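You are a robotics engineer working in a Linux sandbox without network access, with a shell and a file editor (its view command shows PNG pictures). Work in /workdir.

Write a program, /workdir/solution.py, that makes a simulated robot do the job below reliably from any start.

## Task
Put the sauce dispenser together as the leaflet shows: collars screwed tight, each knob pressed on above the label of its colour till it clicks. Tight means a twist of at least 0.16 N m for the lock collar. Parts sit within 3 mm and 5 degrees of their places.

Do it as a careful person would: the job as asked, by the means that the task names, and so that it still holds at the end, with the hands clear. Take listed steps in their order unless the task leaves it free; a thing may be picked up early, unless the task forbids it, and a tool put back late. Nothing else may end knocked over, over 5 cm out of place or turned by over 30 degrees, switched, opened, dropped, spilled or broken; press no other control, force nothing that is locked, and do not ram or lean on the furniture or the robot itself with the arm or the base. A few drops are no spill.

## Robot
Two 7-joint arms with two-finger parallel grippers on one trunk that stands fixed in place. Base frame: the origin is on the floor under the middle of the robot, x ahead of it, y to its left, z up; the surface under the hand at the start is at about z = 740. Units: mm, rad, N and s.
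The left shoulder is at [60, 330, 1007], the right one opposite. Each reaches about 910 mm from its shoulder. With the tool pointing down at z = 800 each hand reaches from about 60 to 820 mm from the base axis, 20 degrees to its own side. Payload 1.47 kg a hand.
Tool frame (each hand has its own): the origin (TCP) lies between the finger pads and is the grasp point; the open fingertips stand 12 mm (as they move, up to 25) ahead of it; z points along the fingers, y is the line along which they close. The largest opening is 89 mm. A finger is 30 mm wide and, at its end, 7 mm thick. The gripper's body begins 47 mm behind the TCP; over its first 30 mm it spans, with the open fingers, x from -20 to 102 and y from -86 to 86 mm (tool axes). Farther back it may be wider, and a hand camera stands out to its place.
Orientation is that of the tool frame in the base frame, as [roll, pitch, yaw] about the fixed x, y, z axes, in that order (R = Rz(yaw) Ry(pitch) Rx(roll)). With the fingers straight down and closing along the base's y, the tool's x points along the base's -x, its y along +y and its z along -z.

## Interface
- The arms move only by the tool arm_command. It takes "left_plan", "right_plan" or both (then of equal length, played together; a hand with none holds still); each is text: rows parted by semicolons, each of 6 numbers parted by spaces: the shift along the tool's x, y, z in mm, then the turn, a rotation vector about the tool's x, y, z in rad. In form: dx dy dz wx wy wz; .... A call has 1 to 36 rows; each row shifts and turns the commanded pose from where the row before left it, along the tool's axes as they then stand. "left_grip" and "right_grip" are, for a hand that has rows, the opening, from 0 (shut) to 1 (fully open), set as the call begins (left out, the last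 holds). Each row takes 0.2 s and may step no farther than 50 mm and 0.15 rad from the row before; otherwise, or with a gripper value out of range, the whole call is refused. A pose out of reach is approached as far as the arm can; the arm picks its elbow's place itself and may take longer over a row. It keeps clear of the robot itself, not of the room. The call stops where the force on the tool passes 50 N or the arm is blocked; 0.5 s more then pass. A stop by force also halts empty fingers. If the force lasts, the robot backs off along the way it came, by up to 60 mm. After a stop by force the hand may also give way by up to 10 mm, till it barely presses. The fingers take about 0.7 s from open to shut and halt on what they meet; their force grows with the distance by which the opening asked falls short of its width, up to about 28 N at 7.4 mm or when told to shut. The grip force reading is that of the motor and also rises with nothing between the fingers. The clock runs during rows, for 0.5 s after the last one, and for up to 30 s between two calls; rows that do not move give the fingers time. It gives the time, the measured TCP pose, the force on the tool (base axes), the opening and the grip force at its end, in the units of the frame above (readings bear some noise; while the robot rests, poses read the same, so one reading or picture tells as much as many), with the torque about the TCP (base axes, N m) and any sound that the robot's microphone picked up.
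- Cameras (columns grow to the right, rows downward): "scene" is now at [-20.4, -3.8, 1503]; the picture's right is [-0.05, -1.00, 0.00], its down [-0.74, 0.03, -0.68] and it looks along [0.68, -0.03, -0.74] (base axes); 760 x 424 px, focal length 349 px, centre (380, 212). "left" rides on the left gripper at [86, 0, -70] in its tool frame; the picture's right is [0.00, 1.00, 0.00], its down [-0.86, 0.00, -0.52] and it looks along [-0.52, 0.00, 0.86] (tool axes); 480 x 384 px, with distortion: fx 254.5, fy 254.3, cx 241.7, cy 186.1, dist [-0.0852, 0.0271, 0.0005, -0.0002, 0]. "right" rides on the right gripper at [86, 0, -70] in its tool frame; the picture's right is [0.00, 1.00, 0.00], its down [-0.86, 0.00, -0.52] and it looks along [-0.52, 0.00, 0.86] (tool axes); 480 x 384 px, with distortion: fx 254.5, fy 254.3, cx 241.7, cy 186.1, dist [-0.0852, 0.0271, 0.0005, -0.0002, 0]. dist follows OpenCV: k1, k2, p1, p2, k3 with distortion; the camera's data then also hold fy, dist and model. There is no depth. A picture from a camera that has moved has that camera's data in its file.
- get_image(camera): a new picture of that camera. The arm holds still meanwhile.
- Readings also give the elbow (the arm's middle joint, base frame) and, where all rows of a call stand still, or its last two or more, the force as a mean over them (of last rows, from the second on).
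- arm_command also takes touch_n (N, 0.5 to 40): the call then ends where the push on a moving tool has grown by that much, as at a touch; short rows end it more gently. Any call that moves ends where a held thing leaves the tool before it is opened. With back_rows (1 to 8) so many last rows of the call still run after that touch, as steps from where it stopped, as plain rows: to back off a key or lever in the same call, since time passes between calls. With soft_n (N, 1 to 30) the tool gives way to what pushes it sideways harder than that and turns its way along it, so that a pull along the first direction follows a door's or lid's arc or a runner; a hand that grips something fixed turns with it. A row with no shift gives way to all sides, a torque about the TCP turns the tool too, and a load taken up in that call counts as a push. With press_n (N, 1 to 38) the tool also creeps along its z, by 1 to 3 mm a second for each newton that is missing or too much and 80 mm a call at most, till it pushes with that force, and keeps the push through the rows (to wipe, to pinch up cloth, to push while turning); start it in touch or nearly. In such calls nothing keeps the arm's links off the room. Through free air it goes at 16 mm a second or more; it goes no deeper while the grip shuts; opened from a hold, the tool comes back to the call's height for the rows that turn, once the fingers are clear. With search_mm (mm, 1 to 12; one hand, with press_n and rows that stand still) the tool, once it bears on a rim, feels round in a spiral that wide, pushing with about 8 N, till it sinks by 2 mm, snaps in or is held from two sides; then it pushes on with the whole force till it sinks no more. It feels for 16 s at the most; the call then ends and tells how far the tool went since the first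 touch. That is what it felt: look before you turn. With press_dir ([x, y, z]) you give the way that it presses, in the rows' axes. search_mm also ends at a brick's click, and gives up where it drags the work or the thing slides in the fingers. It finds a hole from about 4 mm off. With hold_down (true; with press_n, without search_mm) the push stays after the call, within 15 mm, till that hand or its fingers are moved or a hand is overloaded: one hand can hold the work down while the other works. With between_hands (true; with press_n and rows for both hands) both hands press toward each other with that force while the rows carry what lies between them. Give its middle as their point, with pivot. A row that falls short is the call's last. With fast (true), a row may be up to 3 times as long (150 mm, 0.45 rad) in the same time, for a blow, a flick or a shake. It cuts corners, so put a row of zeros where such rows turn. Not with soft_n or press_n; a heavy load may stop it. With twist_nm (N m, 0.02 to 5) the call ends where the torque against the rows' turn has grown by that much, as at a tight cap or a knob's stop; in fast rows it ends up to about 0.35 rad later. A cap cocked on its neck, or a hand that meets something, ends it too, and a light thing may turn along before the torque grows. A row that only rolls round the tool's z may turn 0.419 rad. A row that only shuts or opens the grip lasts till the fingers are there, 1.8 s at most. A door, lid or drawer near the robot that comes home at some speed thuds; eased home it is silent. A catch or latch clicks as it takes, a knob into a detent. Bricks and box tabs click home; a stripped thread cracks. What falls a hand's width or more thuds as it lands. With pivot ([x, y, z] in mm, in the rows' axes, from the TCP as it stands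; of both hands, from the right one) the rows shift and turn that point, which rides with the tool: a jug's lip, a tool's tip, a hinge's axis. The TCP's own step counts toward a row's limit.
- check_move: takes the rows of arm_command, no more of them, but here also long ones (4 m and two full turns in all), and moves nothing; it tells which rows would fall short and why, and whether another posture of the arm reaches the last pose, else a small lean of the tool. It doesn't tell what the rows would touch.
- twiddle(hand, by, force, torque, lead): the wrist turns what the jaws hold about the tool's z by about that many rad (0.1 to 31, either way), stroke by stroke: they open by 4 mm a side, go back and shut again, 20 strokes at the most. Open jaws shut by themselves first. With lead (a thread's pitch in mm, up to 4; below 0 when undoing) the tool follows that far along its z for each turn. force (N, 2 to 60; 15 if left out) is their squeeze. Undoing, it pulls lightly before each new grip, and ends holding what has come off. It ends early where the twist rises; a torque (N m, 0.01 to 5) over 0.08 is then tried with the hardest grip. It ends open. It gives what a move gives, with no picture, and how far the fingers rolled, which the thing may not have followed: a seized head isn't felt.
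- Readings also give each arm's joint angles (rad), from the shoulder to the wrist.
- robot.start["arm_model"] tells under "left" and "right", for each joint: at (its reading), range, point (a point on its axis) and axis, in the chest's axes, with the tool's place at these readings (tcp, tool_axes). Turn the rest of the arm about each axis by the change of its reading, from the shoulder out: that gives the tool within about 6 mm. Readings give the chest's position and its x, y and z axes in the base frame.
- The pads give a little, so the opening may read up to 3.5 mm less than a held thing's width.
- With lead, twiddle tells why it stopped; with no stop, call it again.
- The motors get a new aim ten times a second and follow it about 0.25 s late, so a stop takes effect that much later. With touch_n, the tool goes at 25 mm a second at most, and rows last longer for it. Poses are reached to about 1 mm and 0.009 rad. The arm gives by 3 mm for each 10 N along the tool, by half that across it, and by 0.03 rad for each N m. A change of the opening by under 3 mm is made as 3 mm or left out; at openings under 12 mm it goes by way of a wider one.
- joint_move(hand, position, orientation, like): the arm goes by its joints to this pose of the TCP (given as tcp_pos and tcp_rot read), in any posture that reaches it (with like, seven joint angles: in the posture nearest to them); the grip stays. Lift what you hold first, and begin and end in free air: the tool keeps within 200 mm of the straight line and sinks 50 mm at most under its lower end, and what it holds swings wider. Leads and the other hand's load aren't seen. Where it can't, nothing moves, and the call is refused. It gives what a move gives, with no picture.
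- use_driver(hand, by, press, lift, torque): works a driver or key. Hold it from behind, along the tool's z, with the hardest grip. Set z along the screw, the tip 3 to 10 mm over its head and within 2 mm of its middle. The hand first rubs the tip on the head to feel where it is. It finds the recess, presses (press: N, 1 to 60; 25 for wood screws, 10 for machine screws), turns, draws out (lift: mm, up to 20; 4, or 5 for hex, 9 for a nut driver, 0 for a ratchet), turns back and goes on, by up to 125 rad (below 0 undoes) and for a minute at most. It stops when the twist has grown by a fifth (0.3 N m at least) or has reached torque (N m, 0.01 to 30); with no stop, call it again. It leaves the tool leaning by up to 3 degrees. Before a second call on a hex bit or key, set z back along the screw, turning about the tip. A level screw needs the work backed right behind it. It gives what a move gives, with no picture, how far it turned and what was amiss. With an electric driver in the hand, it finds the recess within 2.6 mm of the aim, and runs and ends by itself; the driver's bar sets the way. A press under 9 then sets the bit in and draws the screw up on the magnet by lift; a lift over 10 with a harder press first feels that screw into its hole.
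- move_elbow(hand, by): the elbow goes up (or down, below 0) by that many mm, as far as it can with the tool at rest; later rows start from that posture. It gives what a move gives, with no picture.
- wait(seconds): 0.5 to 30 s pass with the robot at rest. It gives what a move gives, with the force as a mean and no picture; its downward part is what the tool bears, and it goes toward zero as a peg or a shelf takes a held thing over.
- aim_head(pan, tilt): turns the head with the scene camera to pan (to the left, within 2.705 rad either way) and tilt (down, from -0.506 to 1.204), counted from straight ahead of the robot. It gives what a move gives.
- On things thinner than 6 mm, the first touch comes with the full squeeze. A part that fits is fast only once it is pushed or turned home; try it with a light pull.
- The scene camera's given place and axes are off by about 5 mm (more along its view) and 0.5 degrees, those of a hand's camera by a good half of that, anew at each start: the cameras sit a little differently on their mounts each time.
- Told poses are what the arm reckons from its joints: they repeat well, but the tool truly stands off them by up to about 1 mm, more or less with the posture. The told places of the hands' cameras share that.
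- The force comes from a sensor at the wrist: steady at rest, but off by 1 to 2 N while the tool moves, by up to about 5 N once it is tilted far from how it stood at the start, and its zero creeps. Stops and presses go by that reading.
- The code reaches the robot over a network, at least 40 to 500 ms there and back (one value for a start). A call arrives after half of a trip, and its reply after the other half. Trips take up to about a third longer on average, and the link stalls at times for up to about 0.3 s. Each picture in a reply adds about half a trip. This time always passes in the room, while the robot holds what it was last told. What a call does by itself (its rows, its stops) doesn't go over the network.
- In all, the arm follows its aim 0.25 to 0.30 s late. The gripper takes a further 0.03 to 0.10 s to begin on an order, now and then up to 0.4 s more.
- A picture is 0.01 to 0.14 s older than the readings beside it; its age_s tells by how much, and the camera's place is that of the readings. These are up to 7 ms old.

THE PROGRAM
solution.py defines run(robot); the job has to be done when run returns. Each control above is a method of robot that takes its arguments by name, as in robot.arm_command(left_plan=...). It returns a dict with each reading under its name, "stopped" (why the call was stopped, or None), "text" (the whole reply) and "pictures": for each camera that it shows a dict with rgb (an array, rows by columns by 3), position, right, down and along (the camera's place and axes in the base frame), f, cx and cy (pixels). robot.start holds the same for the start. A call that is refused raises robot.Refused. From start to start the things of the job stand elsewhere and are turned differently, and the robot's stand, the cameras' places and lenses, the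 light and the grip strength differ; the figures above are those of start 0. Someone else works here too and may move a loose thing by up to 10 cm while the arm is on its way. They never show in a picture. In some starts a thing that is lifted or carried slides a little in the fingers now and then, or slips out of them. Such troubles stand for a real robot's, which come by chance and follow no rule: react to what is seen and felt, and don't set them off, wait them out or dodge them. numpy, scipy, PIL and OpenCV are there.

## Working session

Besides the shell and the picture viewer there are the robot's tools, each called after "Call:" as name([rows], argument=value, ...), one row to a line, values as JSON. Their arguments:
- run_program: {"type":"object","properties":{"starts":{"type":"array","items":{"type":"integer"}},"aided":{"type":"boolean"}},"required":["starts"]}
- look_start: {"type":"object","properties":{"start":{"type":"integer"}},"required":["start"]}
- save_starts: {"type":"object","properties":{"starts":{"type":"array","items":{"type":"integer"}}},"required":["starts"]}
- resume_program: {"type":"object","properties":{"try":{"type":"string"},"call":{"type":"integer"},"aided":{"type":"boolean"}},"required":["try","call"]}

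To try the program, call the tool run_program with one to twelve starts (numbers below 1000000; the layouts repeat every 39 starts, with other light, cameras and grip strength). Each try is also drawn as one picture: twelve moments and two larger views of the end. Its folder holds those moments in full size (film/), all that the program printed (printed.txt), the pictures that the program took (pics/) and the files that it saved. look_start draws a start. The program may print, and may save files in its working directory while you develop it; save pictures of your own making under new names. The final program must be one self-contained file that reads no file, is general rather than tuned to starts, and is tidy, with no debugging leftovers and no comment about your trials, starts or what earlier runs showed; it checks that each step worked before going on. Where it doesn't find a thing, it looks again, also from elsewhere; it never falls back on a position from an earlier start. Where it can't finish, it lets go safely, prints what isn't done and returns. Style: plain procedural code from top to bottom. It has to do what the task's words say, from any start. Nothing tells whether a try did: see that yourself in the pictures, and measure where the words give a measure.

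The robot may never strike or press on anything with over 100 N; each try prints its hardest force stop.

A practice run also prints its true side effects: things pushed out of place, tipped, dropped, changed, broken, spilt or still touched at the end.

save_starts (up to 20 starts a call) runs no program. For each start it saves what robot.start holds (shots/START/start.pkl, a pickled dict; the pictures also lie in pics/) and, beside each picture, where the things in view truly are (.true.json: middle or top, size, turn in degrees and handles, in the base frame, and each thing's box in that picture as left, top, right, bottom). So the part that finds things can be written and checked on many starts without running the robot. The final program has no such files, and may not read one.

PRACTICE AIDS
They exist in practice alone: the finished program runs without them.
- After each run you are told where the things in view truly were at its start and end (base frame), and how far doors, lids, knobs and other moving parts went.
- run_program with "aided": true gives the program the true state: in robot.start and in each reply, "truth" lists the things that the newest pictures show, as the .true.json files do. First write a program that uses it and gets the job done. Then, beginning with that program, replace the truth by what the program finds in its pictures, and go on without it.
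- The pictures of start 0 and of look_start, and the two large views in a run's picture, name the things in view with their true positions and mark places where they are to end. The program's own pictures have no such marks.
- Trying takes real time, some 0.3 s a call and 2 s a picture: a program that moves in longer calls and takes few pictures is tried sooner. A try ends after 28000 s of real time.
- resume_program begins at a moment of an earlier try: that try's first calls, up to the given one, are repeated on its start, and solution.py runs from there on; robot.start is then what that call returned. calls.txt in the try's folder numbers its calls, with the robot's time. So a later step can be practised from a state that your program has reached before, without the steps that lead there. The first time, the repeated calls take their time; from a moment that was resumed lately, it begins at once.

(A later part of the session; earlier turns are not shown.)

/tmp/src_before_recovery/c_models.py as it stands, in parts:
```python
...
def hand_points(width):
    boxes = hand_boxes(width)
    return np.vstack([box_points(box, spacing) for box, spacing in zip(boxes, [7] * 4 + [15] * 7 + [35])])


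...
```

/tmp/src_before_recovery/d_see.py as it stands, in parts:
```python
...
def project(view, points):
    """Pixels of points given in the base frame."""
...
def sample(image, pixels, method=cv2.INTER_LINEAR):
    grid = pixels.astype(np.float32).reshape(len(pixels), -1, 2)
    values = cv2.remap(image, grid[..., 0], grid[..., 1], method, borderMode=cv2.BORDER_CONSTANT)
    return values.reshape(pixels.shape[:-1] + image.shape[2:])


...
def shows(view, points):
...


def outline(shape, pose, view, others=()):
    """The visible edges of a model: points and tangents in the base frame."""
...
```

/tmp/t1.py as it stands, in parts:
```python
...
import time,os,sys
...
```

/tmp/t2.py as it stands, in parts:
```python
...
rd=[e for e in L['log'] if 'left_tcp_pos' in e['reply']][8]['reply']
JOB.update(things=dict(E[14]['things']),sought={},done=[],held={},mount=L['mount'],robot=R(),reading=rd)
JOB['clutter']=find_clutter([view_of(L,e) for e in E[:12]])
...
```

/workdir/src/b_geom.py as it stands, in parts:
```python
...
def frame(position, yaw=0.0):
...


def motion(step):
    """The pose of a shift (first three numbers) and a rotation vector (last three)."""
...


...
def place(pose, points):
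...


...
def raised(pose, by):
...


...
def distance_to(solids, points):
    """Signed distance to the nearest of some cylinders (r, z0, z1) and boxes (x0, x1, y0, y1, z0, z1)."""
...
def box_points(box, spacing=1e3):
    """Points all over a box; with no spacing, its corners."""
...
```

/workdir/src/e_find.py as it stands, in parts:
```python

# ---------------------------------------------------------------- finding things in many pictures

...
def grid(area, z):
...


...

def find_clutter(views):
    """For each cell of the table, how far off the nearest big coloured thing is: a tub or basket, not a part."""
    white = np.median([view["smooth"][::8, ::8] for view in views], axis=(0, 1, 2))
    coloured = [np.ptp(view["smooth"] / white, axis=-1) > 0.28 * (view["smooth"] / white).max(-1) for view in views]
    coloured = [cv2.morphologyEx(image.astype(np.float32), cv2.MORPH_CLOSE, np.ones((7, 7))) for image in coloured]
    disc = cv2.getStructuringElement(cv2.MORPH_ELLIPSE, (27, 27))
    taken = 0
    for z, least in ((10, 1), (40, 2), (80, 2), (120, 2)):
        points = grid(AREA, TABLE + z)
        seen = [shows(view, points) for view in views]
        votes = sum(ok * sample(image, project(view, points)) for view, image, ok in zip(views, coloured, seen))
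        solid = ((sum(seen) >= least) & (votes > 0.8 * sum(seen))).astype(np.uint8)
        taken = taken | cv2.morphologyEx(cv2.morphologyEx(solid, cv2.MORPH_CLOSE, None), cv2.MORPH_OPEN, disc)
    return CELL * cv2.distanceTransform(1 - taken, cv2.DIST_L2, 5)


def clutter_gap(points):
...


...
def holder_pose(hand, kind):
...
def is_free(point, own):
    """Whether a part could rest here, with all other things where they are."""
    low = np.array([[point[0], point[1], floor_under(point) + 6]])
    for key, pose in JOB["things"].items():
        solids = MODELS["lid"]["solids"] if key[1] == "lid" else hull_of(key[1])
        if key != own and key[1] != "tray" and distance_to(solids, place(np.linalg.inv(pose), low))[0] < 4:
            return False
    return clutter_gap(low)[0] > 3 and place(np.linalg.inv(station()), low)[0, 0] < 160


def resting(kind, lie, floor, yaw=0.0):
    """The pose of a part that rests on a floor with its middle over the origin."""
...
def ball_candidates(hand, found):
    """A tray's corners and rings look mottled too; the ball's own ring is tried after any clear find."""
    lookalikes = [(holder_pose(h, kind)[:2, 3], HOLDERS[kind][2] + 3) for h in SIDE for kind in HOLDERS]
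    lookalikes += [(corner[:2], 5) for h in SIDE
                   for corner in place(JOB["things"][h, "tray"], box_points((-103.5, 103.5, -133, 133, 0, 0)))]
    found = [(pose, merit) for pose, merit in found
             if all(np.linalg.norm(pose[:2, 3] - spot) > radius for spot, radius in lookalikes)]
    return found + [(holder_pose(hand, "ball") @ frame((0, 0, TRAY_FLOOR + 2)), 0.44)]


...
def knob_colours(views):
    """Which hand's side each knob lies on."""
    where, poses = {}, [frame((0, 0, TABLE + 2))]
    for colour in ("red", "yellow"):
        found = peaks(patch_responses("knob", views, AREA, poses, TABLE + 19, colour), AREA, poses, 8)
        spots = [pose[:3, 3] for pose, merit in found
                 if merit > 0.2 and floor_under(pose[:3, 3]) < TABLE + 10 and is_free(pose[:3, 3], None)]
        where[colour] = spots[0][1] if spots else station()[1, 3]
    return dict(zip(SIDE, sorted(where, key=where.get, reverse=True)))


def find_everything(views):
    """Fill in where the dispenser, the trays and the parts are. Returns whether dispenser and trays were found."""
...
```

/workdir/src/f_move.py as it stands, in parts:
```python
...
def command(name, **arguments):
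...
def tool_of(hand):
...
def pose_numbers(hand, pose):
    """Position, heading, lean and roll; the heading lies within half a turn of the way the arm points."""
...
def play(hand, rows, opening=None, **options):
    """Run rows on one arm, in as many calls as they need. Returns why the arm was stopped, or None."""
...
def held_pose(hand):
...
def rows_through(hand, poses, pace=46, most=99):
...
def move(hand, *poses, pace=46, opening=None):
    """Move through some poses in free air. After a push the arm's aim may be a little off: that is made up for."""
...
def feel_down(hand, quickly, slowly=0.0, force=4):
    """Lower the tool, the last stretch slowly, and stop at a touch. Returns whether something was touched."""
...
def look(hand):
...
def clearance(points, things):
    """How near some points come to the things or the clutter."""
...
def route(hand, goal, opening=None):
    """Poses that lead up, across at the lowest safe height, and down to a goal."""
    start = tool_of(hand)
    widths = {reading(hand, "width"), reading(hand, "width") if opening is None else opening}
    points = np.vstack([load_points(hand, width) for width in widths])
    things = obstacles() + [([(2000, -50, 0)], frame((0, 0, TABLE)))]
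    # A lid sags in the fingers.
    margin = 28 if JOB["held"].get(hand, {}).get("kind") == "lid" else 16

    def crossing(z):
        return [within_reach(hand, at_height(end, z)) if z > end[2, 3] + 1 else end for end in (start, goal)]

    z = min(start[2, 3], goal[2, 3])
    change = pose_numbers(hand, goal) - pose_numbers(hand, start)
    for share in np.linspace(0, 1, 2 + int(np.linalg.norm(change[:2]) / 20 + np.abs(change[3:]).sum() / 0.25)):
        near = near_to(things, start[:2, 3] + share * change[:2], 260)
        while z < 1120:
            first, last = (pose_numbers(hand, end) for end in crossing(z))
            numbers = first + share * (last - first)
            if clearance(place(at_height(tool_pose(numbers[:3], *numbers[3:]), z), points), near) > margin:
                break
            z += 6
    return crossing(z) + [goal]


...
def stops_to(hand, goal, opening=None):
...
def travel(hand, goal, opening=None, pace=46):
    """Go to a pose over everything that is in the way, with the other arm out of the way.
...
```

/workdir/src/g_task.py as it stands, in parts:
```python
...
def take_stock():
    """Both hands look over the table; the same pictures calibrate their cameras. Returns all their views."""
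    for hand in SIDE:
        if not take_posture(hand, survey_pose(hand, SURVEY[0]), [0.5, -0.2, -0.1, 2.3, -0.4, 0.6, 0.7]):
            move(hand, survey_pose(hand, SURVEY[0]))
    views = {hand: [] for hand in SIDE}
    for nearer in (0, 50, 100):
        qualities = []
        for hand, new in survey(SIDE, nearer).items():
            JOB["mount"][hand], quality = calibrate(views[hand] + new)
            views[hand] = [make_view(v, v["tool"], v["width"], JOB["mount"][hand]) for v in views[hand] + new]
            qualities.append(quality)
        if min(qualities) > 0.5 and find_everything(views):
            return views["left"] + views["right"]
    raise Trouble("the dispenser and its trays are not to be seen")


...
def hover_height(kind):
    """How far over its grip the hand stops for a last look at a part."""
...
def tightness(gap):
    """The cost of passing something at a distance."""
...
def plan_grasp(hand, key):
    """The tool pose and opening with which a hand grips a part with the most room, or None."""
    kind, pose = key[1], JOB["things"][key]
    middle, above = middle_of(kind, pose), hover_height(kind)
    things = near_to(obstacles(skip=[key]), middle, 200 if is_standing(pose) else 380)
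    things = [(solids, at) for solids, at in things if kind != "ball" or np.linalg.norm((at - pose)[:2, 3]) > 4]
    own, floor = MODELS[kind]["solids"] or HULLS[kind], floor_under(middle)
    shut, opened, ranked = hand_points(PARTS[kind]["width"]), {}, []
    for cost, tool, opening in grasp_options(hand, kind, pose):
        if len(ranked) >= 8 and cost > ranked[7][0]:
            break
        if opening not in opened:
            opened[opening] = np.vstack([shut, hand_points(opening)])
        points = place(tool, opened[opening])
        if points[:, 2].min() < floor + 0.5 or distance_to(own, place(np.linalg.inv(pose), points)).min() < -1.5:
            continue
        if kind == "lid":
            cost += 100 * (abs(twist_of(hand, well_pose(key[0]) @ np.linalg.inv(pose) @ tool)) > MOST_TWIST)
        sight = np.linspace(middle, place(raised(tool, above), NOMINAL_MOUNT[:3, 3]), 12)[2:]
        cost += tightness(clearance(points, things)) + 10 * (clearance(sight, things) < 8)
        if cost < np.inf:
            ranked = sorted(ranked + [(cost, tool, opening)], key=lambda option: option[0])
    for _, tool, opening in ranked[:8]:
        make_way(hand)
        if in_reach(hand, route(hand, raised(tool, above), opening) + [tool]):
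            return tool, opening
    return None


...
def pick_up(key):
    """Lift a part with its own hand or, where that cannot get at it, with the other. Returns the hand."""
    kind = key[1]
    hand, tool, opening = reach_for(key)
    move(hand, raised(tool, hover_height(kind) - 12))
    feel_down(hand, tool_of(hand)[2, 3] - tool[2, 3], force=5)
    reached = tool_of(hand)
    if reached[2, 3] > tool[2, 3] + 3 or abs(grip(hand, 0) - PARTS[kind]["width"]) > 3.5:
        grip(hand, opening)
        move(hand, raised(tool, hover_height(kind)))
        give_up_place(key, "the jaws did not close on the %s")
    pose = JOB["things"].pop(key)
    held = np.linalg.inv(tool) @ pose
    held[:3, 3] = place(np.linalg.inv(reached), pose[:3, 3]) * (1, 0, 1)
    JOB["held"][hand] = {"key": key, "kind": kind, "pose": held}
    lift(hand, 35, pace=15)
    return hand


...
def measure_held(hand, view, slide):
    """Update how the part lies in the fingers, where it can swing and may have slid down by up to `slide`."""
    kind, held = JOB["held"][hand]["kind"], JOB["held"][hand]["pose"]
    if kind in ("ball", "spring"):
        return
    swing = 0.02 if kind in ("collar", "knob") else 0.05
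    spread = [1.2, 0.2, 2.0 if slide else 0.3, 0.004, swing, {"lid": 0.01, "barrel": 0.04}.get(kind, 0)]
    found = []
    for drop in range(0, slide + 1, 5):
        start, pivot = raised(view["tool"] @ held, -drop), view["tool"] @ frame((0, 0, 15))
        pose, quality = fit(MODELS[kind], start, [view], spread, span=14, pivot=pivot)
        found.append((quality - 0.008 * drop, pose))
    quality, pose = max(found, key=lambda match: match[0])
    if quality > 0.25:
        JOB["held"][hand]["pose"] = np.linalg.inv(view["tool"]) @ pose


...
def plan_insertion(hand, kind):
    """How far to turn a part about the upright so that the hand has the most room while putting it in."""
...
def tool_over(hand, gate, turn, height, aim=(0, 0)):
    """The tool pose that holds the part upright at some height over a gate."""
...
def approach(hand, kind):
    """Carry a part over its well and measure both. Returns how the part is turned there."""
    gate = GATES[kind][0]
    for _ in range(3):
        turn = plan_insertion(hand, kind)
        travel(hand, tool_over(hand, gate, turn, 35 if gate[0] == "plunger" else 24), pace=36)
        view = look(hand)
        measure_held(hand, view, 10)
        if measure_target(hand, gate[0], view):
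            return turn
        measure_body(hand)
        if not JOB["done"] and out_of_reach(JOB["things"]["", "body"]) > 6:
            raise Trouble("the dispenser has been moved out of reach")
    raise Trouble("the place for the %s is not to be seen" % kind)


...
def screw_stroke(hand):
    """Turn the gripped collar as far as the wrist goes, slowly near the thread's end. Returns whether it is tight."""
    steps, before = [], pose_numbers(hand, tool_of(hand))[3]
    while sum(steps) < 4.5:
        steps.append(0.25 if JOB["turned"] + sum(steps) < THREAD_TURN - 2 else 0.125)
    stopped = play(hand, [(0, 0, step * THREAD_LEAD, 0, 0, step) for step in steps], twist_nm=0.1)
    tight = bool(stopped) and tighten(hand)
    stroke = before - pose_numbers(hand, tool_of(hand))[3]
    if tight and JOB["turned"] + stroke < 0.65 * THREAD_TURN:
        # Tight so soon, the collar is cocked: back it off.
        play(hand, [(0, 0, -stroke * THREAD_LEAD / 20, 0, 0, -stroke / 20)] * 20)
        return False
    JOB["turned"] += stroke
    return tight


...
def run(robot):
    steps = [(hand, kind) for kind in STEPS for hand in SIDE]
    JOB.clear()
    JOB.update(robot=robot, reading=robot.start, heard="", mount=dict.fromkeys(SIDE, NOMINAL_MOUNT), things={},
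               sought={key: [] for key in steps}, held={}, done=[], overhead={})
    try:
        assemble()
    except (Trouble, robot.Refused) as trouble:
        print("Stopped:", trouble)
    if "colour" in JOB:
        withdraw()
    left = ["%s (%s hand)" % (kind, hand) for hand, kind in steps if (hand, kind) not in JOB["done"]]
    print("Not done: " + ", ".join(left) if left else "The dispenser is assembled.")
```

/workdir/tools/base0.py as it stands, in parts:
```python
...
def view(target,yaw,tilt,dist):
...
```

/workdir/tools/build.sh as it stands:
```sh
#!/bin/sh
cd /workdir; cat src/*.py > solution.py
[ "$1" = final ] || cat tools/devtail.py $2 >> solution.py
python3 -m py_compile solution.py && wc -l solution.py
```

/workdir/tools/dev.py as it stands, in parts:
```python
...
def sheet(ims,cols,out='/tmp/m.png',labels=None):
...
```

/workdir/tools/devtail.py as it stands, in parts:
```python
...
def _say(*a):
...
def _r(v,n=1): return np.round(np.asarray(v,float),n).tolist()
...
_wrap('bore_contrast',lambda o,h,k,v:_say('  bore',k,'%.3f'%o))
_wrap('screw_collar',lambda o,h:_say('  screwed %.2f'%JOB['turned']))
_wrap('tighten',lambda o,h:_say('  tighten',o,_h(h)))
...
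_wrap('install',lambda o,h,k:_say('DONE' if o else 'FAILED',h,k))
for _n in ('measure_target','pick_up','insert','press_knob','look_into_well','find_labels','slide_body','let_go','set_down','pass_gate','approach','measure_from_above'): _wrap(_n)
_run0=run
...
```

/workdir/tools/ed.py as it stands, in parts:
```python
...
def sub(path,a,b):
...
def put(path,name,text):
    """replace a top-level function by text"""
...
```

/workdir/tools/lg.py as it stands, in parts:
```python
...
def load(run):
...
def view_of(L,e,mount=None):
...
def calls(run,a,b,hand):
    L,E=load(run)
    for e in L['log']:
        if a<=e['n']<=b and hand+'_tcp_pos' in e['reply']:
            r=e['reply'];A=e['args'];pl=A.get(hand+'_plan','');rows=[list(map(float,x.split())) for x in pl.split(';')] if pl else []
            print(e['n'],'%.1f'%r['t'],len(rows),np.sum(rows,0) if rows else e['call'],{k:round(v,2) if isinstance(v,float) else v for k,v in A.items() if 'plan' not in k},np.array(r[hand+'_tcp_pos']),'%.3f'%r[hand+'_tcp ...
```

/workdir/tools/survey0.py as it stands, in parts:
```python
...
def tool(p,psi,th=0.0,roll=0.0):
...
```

View /tmp/m.png

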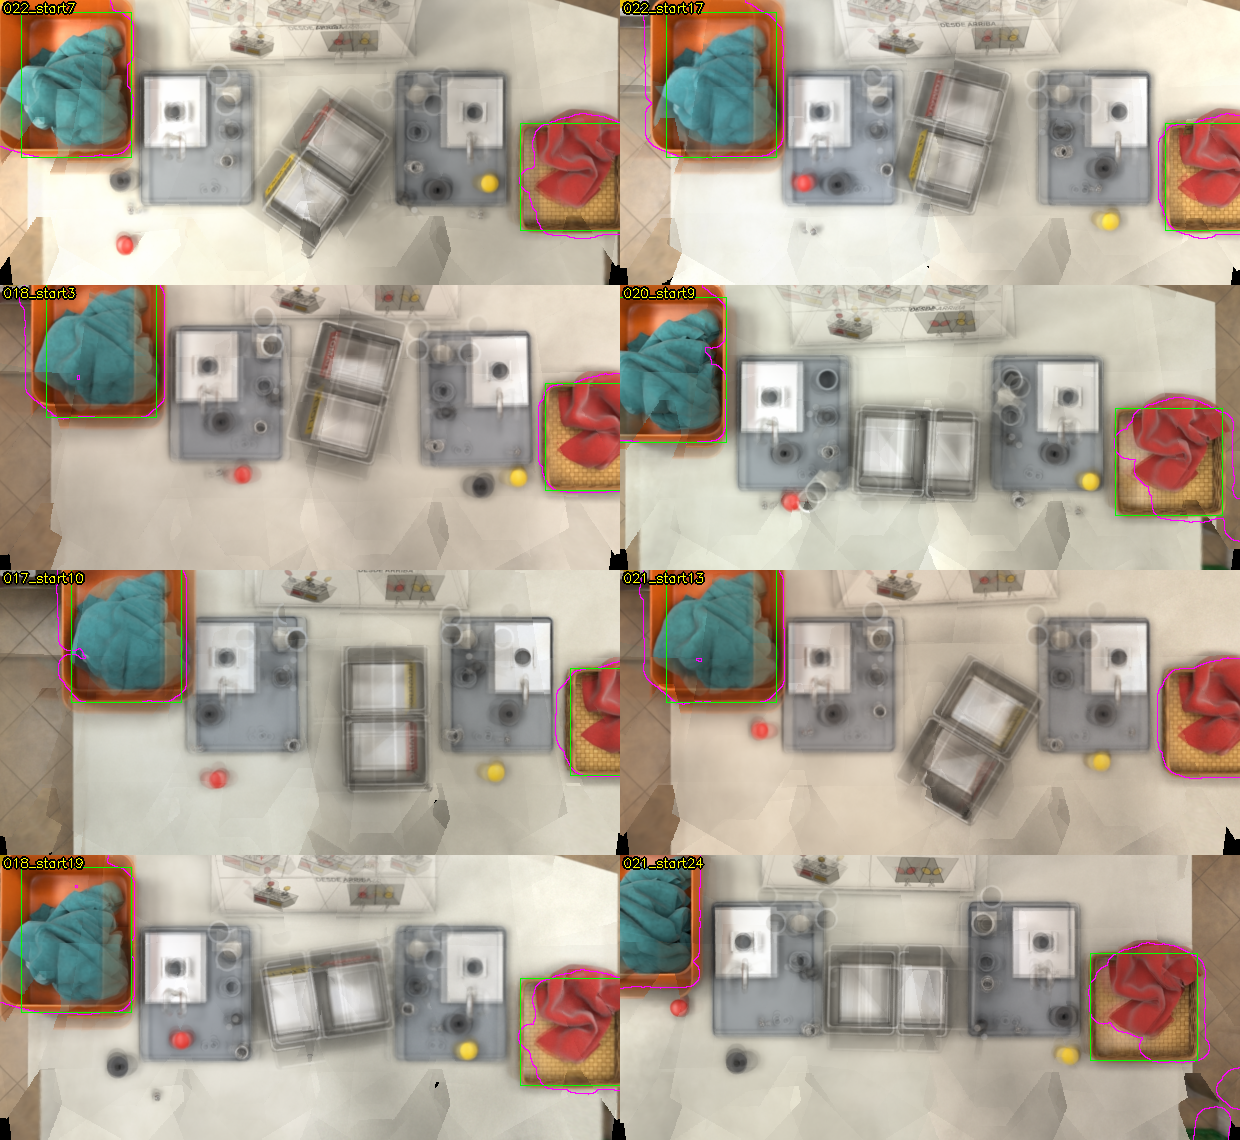

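```bash
cd /workdir && cat > /tmp/e3.py <<'EOF'
exec(open('/workdir/tools/ed.py').read())
sub(E,'''    coloured = [np.ptp(view["smooth"] / white, axis=-1) > 0.28 * (view["smooth"] / white).max(-1) for view in views]
    coloured = [cv2.morphologyEx(image.astype(np.float32), cv2.MORPH_CLOSE, np.ones((7, 7))) for image in coloured]
''','''    coloured = []
    for image in (view["smooth"] / white for view in views):
        # The trays are a bluish grey, so a cool colour has to be stronger to count.
        strong = np.ptp(image, axis=-1) > np.where(image.argmax(-1) == 0, 0.2, 0.3) * image.max(-1)
        coloured.append(cv2.morphologyEx(strong.astype(np.float32), cv2.MORPH_CLOSE, np.ones((7, 7))))
''')
EOF
python3 /tmp/e3.py; cat > tools/alllay.py <<'EOF'
exec(open('/workdir/tools/lg.py').read())
import os,sys
def layouts():
    seen={}
    for d in sorted(glob.glob('/workdir/runs/0*_start*')):
        if os.path.exists(d+'/log.pkl') and int(os.path.basename(d)[:3])>=16: seen[int(d.split('start')[1])%39]=os.path.basename(d)
    return [seen[s] for s in sorted(seen)]
class R:
    class Refused(Exception): pass
    def check_move(s,**k): return {'text':'every row is in reach'}
def make_way(h): pass
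def setup(run):
    L,E=load(run);S=E[:12]
    JOB.clear();JOB.update(things={},sought={(h,k):[] for h in SIDE for k in STEPS},done=[],held={},mount=L['mount'],robot=R(),reading=[e for e in L['log'] if 'left_tcp_pos' in e['reply']][7]['reply'])
    V={h:[view_of(L,e) for e in S if e['hand']==h] for h in SIDE}
    return L,E,V
if __name__=='__main__':
  for run in layouts()[int(sys.argv[1])::2]:
    L,E,V=setup(run);ok=find_everything(V);out=[]
    for t in {t['name']:t for e in E[::-1] for t in e['reply'].get('truth') or [] if 'basket' in t['name']}.values():
        B=frame(t['centre'],np.radians(t.get('yaw',0)));h=np.array(t['size'])/2-4
        P=place(B,box_points((-h[0],h[0],-h[1],h[1],0,0),8));P=P[(P[:,0]<800)&(abs(P[:,1])<560)]
        if len(P): out.append('%s miss %.0f'%(t['name'][:4],clutter_gap(P).max()))
    TT=[x for x in map(true_pose,{(t['name'],tuple(t['centre'])):t for e in E[:12] for t in e['reply'].get('truth') or []}.values()) if x[0]]
    for k in STEPS:
        for h in SIDE:
            if (h,k) not in JOB['things']: out.append('MISSING %s %s'%(h,k));continue
            if TT and min(np.linalg.norm((JOB['things'][h,k]-q)[:2,3]) for kk,q in TT if kk==k)>6: out.append('WRONG %s %s'%(h,k))
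            JOB['well']={'left':-60,'right':60}
            g=plan_grasp(h,(h,k));p=JOB['things'].pop((h,k))
            if g is None: out.append('NONE %s %s'%(h,k));continue
            P=place(g[0],hand_points(g[1]));c=clearance(P,[])
            if c<8: out.append('%s %s gap %.0f lean %.2f'%(h[0],k,c,pose_numbers(h,g[0])[4]))
    print(run,ok,out,flush=True)
EOF
(python3 tools/alllay.py 0 > /tmp/o0 2>&1 & python3 tools/alllay.py 1 > /tmp/o1 2>&1; wait; cat /tmp/o0 /tmp/o1)
```

```text
021_start0 True ['cane miss 32', 'r knob gap 8 lean -0.00']
019_start2 True ['cane miss 8', 'laun miss 6']
021_start4 True ['cane miss 43']
018_start6 True ['cane miss 33']
018_start8 True ['cane miss 30']
017_start10 True ['cane miss 6', 'laun miss 7']
017_start12 True ['cane miss 32']
018_start14 True ['cane miss 27']
021_start16 True ['l ball gap 8 lean -0.00']
021_start18 True ['r lid gap 2 lean -0.00', 'r collar gap 6 lean -0.00']
021_start20 True ['cane miss 8']
021_start24 True ['cane miss 70']
021_start1 True ['cane miss 25']
018_start3 True ['laun miss 6', 'cane miss 6', 'r ball gap 5 lean -0.00', 'r knob gap 8 lean 0.55']
018_start5 True ['cane miss 6', 'laun miss 7']
022_start7 True ['laun miss 8', 'cane miss 26']
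020_start9 True ['cane miss 60', 'laun miss 19']
021_start11 True ['cane miss 31', 'r ball gap 7 lean -0.00', 'r collar gap 7 lean -0.00']
021_start13 True ['laun miss 7']
021_start15 True []
022_start17 True ['laun miss 6', 'cane miss 6']
018_start19 True ['laun miss 7', 'cane miss 26']
020_start22 True ['cane miss 12']
018_start34 True ['laun miss 7', 'cane miss 6']
```

```bash
cd /workdir && cat > /tmp/t5.py <<'EOF'
exec(open('/workdir/tools/lg.py').read())
L,E=load('021_start24');V=[view_of(L,e) for e in E[:12]]
white=np.median([v["smooth"][::8, ::8] for v in V], axis=(0, 1, 2));print(white)
ims=[]
for i in (3,5,7):
    v=V[i];im=v['smooth']/white;s=np.ptp(im,axis=-1)/im.max(-1)
    ims.append(v['rgb'][:,:,::-1].copy());
for i in (3,5,7):
    v=V[i];im=v['smooth']/white;s=np.ptp(im,axis=-1)/im.max(-1)
    ims.append(cv2.cvtColor(((s>0.2)*160+(s>0.12)*90).astype(np.uint8)*v['clear'],cv2.COLOR_GRAY2BGR))
sheet([cv2.resize(i,None,fx=0.75,fy=0.75) for i in ims],3)
EOF
python3 /tmp/t5.py
```

```text
[161.22 149.91 141.95]
```

View /tmp/m.png

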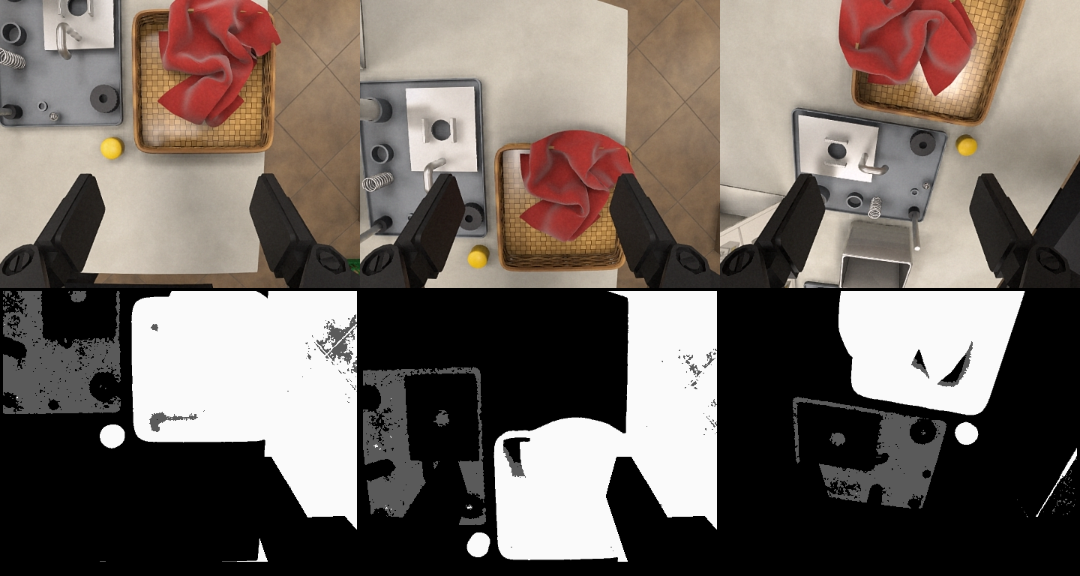

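```bash
cd /workdir && cat > /tmp/e3.py <<'EOF'
exec(open('/workdir/tools/ed.py').read())
put(E,'find_clutter','''
def coloured_patches(image):
    """Where a white-balanced image is strongly coloured, with highlights filled in. The trays are a bluish grey."""
    plain = np.ptp(image, axis=-1) < np.where(image.argmax(-1) == 0, 0.2, 0.3) * image.max(-1)
    plain = cv2.morphologyEx(plain.astype(np.uint8), cv2.MORPH_OPEN, np.ones((7, 7)))
    _, labels, stats, _ = cv2.connectedComponentsWithStats(plain)
    return ((labels == 0) | (stats[labels, cv2.CC_STAT_AREA] < 3000)).astype(np.float32)


def find_clutter(views):
    """For each cell of the table, how far off the nearest big coloured thing is: a tub or basket, not a part."""
    white = np.median([view["smooth"][::8, ::8] for view in views], axis=(0, 1, 2))
    coloured = [coloured_patches(view["smooth"] / white) for view in views]
    disc = cv2.getStructuringElement(cv2.MORPH_ELLIPSE, (27, 27))
    taken = 0
    for z, least in ((10, 1), (40, 2), (80, 2), (120, 2)):
        points = grid(AREA, TABLE + z)
        seen = [shows(view, points) for view in views]
        votes = sum(ok * sample(image, project(view, points)) for view, image, ok in zip(views, coloured, seen))
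        solid = ((sum(seen) >= least) & (votes > 0.8 * sum(seen))).astype(np.uint8)
        taken = taken | cv2.morphologyEx(cv2.morphologyEx(solid, cv2.MORPH_CLOSE, None), cv2.MORPH_OPEN, disc)
    return CELL * cv2.distanceTransform(1 - taken, cv2.DIST_L2, 5)
''')
sub(F,'''    # A lid sags in the fingers.
    margin = 28 if''','''    # A lid may droop in the fingers.
    margin = 55 if''')
sub(G,'''        cost += tightness(clearance(points, things)) + 10 * (clearance(sight, things) < 8)
''','''        cost += tightness(clearance(points, things)) + 10 * (clearance(sight, things) < 8)
        cost += sum(60 * (tool[:3, 1] @ failed[:3, 1]) ** 8 + 20 * (tool[:3, 2] @ failed[:3, 2]) ** 40
                    for failed in JOB["failed_grips"][key])
''')
sub(G,'''    move(hand, raised(tool, hover_height(kind) - 12))
    feel_down(hand, tool_of(hand)[2, 3] - tool[2, 3], force=5)
''','''    move(hand, raised(tool, hover_height(kind) - 1))
    feel_down(hand, tool_of(hand)[2, 3] - tool[2, 3], force=5)
''')
sub(G,'''        move(hand, raised(tool, hover_height(kind)))
        give_up_place''','''        move(hand, raised(tool, hover_height(kind)))
        JOB["failed_grips"][key].append(tool)
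        give_up_place''')
sub(G,'''               sought={key: [] for key in steps}, held={}, done=[], overhead={})''','''               sought={key: [] for key in steps}, failed_grips={key: [] for key in steps}, held={}, done=[], overhead={})''')
sub(G,'''    found = []
    for drop in range(0, slide + 1, 5):
        start, pivot = raised(view["tool"] @ held, -drop), view["tool"] @ frame((0, 0, 15))
        pose, quality = fit(MODELS[kind], start, [view], spread, span=14, pivot=pivot)
        found.append((quality - 0.008 * drop, pose))
''','''    pivot, found = view["tool"] @ frame((0, 0, 15)), []
    for drop in range(0, slide + 1, 5):
        for droop in (0, 0.12, 0.24, 0.36, 0.48) if kind == "lid" and slide else [0]:
            start = raised(pivot @ motion([0, 0, 0, 0, -droop, 0]) @ frame((0, 0, -15)) @ held, -drop)
            pose, quality = fit(MODELS[kind], start, [view], spread, span=14, pivot=pivot)
            found.append((quality - 0.008 * drop - 0.1 * droop, pose))
''')
sub(G,'''        turn = plan_insertion(hand, kind)
        travel(hand, tool_over(hand, gate, turn, 35''','''        turn = plan_insertion(hand, kind)
        if kind == "lid":
            travel(hand, tool_over(hand, gate, turn, 60), pace=36)
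            measure_held(hand, look(hand), 10)
        travel(hand, tool_over(hand, gate, turn, 35''')
EOF
python3 /tmp/e3.py; sed -i "s/JOB.update(things={},sought=/JOB.update(things={},failed_grips={(h,k):[] for h in SIDE for k in STEPS},sought=/" tools/alllay.py
python3 - <<'EOF'
exec(open('/workdir/tools/lg.py').read())
L,E=load('022_start7');e=[e for e in E if e['n']==52][0]
held=e['held']['pose'];pivot=e['tool']@frame((0,0,15))
print('far edge z',place(e['tool']@held,(0,70,0))[2],place(pivot@motion([0,0,0,0,-0.24,0])@frame((0,0,-15))@held,(0,70,0))[2])
EOF
(python3 tools/alllay.py 0 > /tmp/o0 2>&1 & python3 tools/alllay.py 1 > /tmp/o1 2>&1; wait; cat /tmp/o0 /tmp/o1)
```

```text
far edge z 852.5582966291909 823.0267314997732
021_start0 True ['cane miss 6', 'r knob gap 4 lean 0.00']
019_start2 True ['cane miss 8', 'laun miss 6', 'l lid gap 8 lean 0.00']
021_start4 True ['cane miss 39']
018_start6 True ['cane miss 11']
018_start8 True ['cane miss 6']
017_start10 True ['cane miss 6', 'laun miss 7']
017_start12 True ['cane miss 27']
018_start14 True ['cane miss 8']
021_start16 True ['l ball gap 8 lean -0.00']
021_start18 True ['r lid gap 2 lean -0.00', 'r collar gap 6 lean -0.00']
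021_start20 True ['cane miss 8']
021_start24 True ['cane miss 5', 'l lid gap 7 lean -0.00']
021_start1 True ['cane miss 8']
018_start3 True ['laun miss 6', 'cane miss 6', 'r ball gap 5 lean -0.00', 'r knob gap 8 lean 0.55']
018_start5 True ['cane miss 6', 'laun miss 7']
022_start7 True ['laun miss 8', 'cane miss 6']
020_start9 True ['cane miss 7', 'laun miss 7', 'r knob gap 6 lean -0.00']
021_start11 True ['cane miss 8']
021_start13 True ['laun miss 7']
021_start15 True []
022_start17 True ['laun miss 6', 'cane miss 6']
018_start19 True ['laun miss 7', 'cane miss 6']
020_start22 True ['cane miss 8']
018_start34 True ['laun miss 7', 'cane miss 6']
```

```bash
cd /workdir && cat > /tmp/e4.py <<'EOF'
exec(open('/workdir/tools/ed.py').read())
put(F,'clearance','''
def clutter_gaps(points):
    return np.hypot(clutter_gap(points), np.maximum(points[:, 2] - CLUTTER_TOP, 0))


def gap_to(things, points):
    return min((distance_to(solids, place(np.linalg.inv(pose), points)).min() for solids, pose in things), default=1e3)


def clearance(points, things):
    """How near some points come to the things or the clutter."""
    return min(clutter_gaps(points).min(), gap_to(things, points))
''')
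sub(G,'''        cost += tightness(clearance(points, things)) + 10 * (clearance(sight, things) < 8)
''','''        cost += tightness(gap_to(things, points)) + 10 * (clearance(sight, things) < 8)
        # The clutter is only roughly known, so it rules no grip out. One like a grip that has failed comes last.
        gaps = clutter_gaps(points)
        cost += tightness(gaps.min() + 0.01) + 0.3 * (gaps == 0).sum()
''')
sub(G,'''distance_to(own, place(np.linalg.inv(pose), points)).min() < -1.5''','''gap_to([(own, pose)], points) < -1.5''')
sub(E,'''    return clutter_gap(low)[0] > 3 and''','''    for hand in SIDE:
        for kind, (_, _, radius, _) in HOLDERS.items():
            if kind != own[1] and np.linalg.norm(point[:2] - holder_pose(hand, kind)[:2, 3]) < radius + 3:
                return False
    return clutter_gap(low)[0] > 3 and''')
sub(E,'is_free(pose[:3, 3], None)','is_free(pose[:3, 3], ("", "knob"))')
sub(E,'''    lookalikes = [(holder_pose(h, kind)[:2, 3], HOLDERS[kind][2] + 3) for h in SIDE for kind in HOLDERS]
''','''    lookalikes = [(holder_pose(h, "ball")[:2, 3], HOLDERS["ball"][2] + 3) for h in SIDE]
''')
EOF
python3 /tmp/e4.py; cat > tools/drops.py <<'EOF'

# ---- dev only: open the gripper on the way to test the recovery
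_DROPS={}
_approach1=approach
def approach(hand,kind):
    if not _DROPS:
        _DROPS['rng']=rng=np.random.default_rng(int(abs(JOB['robot'].start['left_tcp_pos'][0])*10+abs(JOB['robot'].start['right_tcp_pos'][1])*1000))
        for k in rng.choice(STEPS,3,replace=False,p=np.array([.6,1,1,1,1,1,1])/6.6): _DROPS[str(rng.choice(list(SIDE))),str(k)]=rng.uniform(0.05,1.15)
        _say('PLANNED',{k:round(v,2) for k,v in _DROPS.items() if k!='rng'})
    share=_DROPS.pop((hand,kind),None)
    if share is not None:
        gate=GATES[kind][0];make_way(hand)
        rows=rows_through(hand,stops_to(hand,tool_over(hand,gate,plan_insertion(hand,kind),35 if gate[0]=='plunger' else 24)),36)
        n=max(1,int(min(share,1)*len(rows)));play(hand,rows[:n])
        _say('DROP',hand,kind,'%.2f'%share,_r(held_pose(hand)[:3,3]))
        command('arm_command',**{hand+'_plan':'0 0 0 0 0 0',hand+'_grip':(PARTS[kind]['width']+14)/88.9})
        if kind=='lid': command('wait',seconds=0.5)
        command('arm_command',**{hand+'_plan':'0 0 0 0 0 0',hand+'_grip':0.0})
    return _approach1(hand,kind)
EOF
tools/build.sh dev tools/drops.py; python3 /tmp/t1.py 0 | head -3; sed -i "s/JOB.update(things=dict(E\[14\]\['things'\]),sought={}/JOB.update(things=dict(E[14]['things']),failed_grips={(h,k):[np.eye(4)] for h in SIDE for k in STEPS},sought={}/" /tmp/t2.py; python3 /tmp/t2.py | tail -2 | cut -c1-100
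```

```text
1967 solution.py
018_start0 True 12.7s {'left': 'red', 'right': 'yellow'} [] 2.3
018_start17 True 14.8s {'left': 'red', 'right': 'yellow'} [] 2.0
018_start24 True 14.5s {'left': 'red', 'right': 'yellow'} [] 1.7
knob 3.14 3.14 grasp [770.38  -1.7   -0.38   0.  ] 1.1s [(1.7, np.float64(1.06), np.float64(1.7)), (
knob 3.14 -1.57 grasp [770.38  -1.61  -0.38   0.  ] 1.0s [(1.7, np.float64(1.06), np.float64(1.7)), Traceback (most recent call last):
  File "/tmp/t1.py", line 18, in <module>
    print(run,ok,'%.1fs'%t1,JOB['colour'],bad,'%.1f'%worst,flush=True)
    ~~~~~^^^^^^^^^^^^^^^^^^^^^^^^^^^^^^^^^^^^^^^^^^^^^^^^^^^^^^^^^^^^^
BrokenPipeError: [Errno 32] Broken pipe
Exception ignored on flushing sys.stdout:
BrokenPipeError: [Errno 32] Broken pipe
```

```bash
cd /workdir && cat > tools/fuzz.py <<'EOF'
"""random robot and random perception: only Python errors matter"""
import sys,io,contextlib,traceback,time,collections
exec(open('/workdir/tools/lg.py').read())
L,E=load('018_start9');V0={h:[view_of(L,e) for e in E[:12] if e['hand']==h] for h in SIDE};TH=dict(E[14]['things']);CL=find_clutter(V0['left']+V0['right'])
PIC=dict(E[0]['pic'],rgb=V0['left'][0]['rgb']);START=[e for e in L['log'] if 'left_tcp_pos' in e['reply']][7]['reply']
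exec(compile(open('/workdir/solution.py').read(),'solution.py','exec'))
class Mock:
    class Refused(Exception): pass
    def __init__(s): s.start=dict(START);s.r=dict(START);s.n=0
    def pose(s,h):
        T=frame(s.r[h+'_tcp_pos']);T[:3,:3]=Rotation.from_euler('xyz',s.r[h+'_tcp_rot']).as_matrix();return T
    def arm_command(s,**k):
        s.r=dict(s.r,stopped=None,heard='snap' if 'press_n' in k and rng.random()<.7 else '');s.n+=1
        for h in SIDE:
            if h+'_plan' not in k: continue
            rows=np.array([list(map(float,x.split())) for x in k[h+'_plan'].split(';')]);assert 1<=len(rows)<=36 and np.isfinite(rows).all()
            for r in rows: assert np.linalg.norm(r[:3])<=50 and (np.linalg.norm(r[3:])<=.15 or (abs(r[3:5]).max()==0 and abs(r[5])<=.419)),r
            fr=sys._getframe();names=[]
            while fr: names.append(fr.f_code.co_name);fr=fr.f_back
            if 'touch_n' in k and rng.random()<(.04 if 'pick_up' in names or 'slide_body' in names else .3 if 'pass_gate' in names else .93): s.r['stopped']='touch';rows=rows[:max(1,len(rows)-rng.integers(3,8))]
            if 'twist_nm' in k and rng.random()<(.9 if JOB['turned']>8 else .1): s.r['stopped']='twist'
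            s.r[h+'_torque']=[0,0,rng.uniform(.1,.3)]
            T=s.pose(h)
            for r in rows: T=T@motion(r)
            s.r[h+'_tcp_pos']=T[:3,3].tolist();s.r[h+'_tcp_rot']=Rotation.from_matrix(T[:3,:3]).as_euler('xyz').tolist()
            if h+'_grip' in k:
                w=k[h+'_grip']*88.9
                if w==0 and rng.random()<.95: w=6 if 'slide_body' in names else 43.5 if 'screw_collar' in names else PARTS[KEY[0][1]]['width'] if 'pick_up' in names else 0
                s.r[h+'_width']=w
            if h in JOB['held'] and rng.random()<.02: s.r[h+'_width']=0
        return s.r
    def wait(s,**k): return s.r
    def check_move(s,**k):
        for h in SIDE: assert len(k.get(h+'_plan','').split(';'))<=36
        return {'text':'every row is in reach' if rng.random()<.96 else 'no'}
    def joint_move(s,hand,position,orientation,like):
        if rng.random()<.2: raise s.Refused('no')
        s.r=dict(s.r,**{hand+'_tcp_pos':position,hand+'_tcp_rot':orientation});return s.r
    def get_image(s,camera): return {'pictures':{camera:PIC}}
KEY=[None];_pu=pick_up
def pick_up(key): KEY[0]=key;return _pu(key)
def fit(shape,start,views,spread,span=6,others=(),pivot=None):
    outline(shape,start,views[0],others);return start@motion(np.array(spread)*rng.normal(size=6)*.3),(.7 if rng.random()<.9 else .1)
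def calibrate(v): return NOMINAL_MOUNT,.9
def find_everything(v): JOB['things'].update(TH);JOB['clutter']=CL;JOB['colour']={'left':'red','right':'yellow'};return True
def read_labels(v,b): return frame((rng.choice([0,0,80]),0,0))@b,{'red':-60,'yellow':60},rng.uniform(.15,.9)
def find_flat(*a): return JOB['things']['','body'],rng.uniform(.2,.8)
def bore_contrast(h,k,v): return (2 if v is not JOB['overhead'][h] and rng.random()<.85 else 1)
def patch_responses(kind,views,area,poses,level,colour=None):
    R=np.zeros((1,40,40),np.float32);R[0,20,20]=rng.random()<.9;return R
def candidates(key,views,area,fallen=False):
    k=key[1];lies=[UPRIGHT]+[l[k] for l in(ON_SIDE,UPSIDE_DOWN) if k in l]
    c=(rng.uniform(400,480),rng.uniform(-300,300),0) if area==AREA else ((area[0]+area[1])/2,(area[2]+area[3])/2,0)
    return [frame(c)@resting(k,lies[rng.integers(len(lies))],TABLE,rng.uniform(-3,3))]*int(rng.random()<.9)
errs=collections.Counter();t0=time.time();seed=int(sys.argv[1])
while time.time()-t0<float(sys.argv[2]):
    rng=np.random.default_rng(seed);seed+=1;o=io.StringIO();m=Mock()
    try:
        with contextlib.redirect_stdout(o): (_run0 if '_run0' in globals() else run)(m)
        print(seed-1,len(JOB['done']),m.n,len(o.getvalue().splitlines()),[l for l in o.getvalue().splitlines() if 'Stopped' in l],flush=True)
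    except Exception: print(seed-1,''.join(traceback.format_exc().splitlines(True)[-7:]),flush=True)
EOF
(timeout 500 python3 tools/fuzz.py 0 300 > /tmp/o0 2>&1 & timeout 500 python3 tools/fuzz.py 100 300 > /tmp/o1 2>&1; wait; cat /tmp/o0 /tmp/o1 | cut -c1-200 | head -70)
```

```text
0 14 408 13 []
1 14 395 9 []
2 14 365 8 []
3 6 238 11 ['Stopped: the spring of the yellow pump could not be fitted']
4 14 304 7 []
5 14 339 8 []
6 14 420 9 []
7 14 301 4 []
8 14 313 4 []
9 14 280 4 []
10 6 130 5 ['Stopped: the spring of the yellow pump could not be fitted']
11 14 284 3 []
12 14 341 5 []
13 14 365 10 []
100 14 475 15 []
101 14 300 5 []
102 14 330 7 []
103 14 351 11 []
104 14 358 5 []
105 14 304 3 []
106 12 467 18 ['Stopped: the knob of the red pump could not be fitted']
107 14 319 5 []
108 14 388 8 []
109 14 386 7 []
110 2 139 8 ['Stopped: the barrel of the yellow pump could not be fitted']
```

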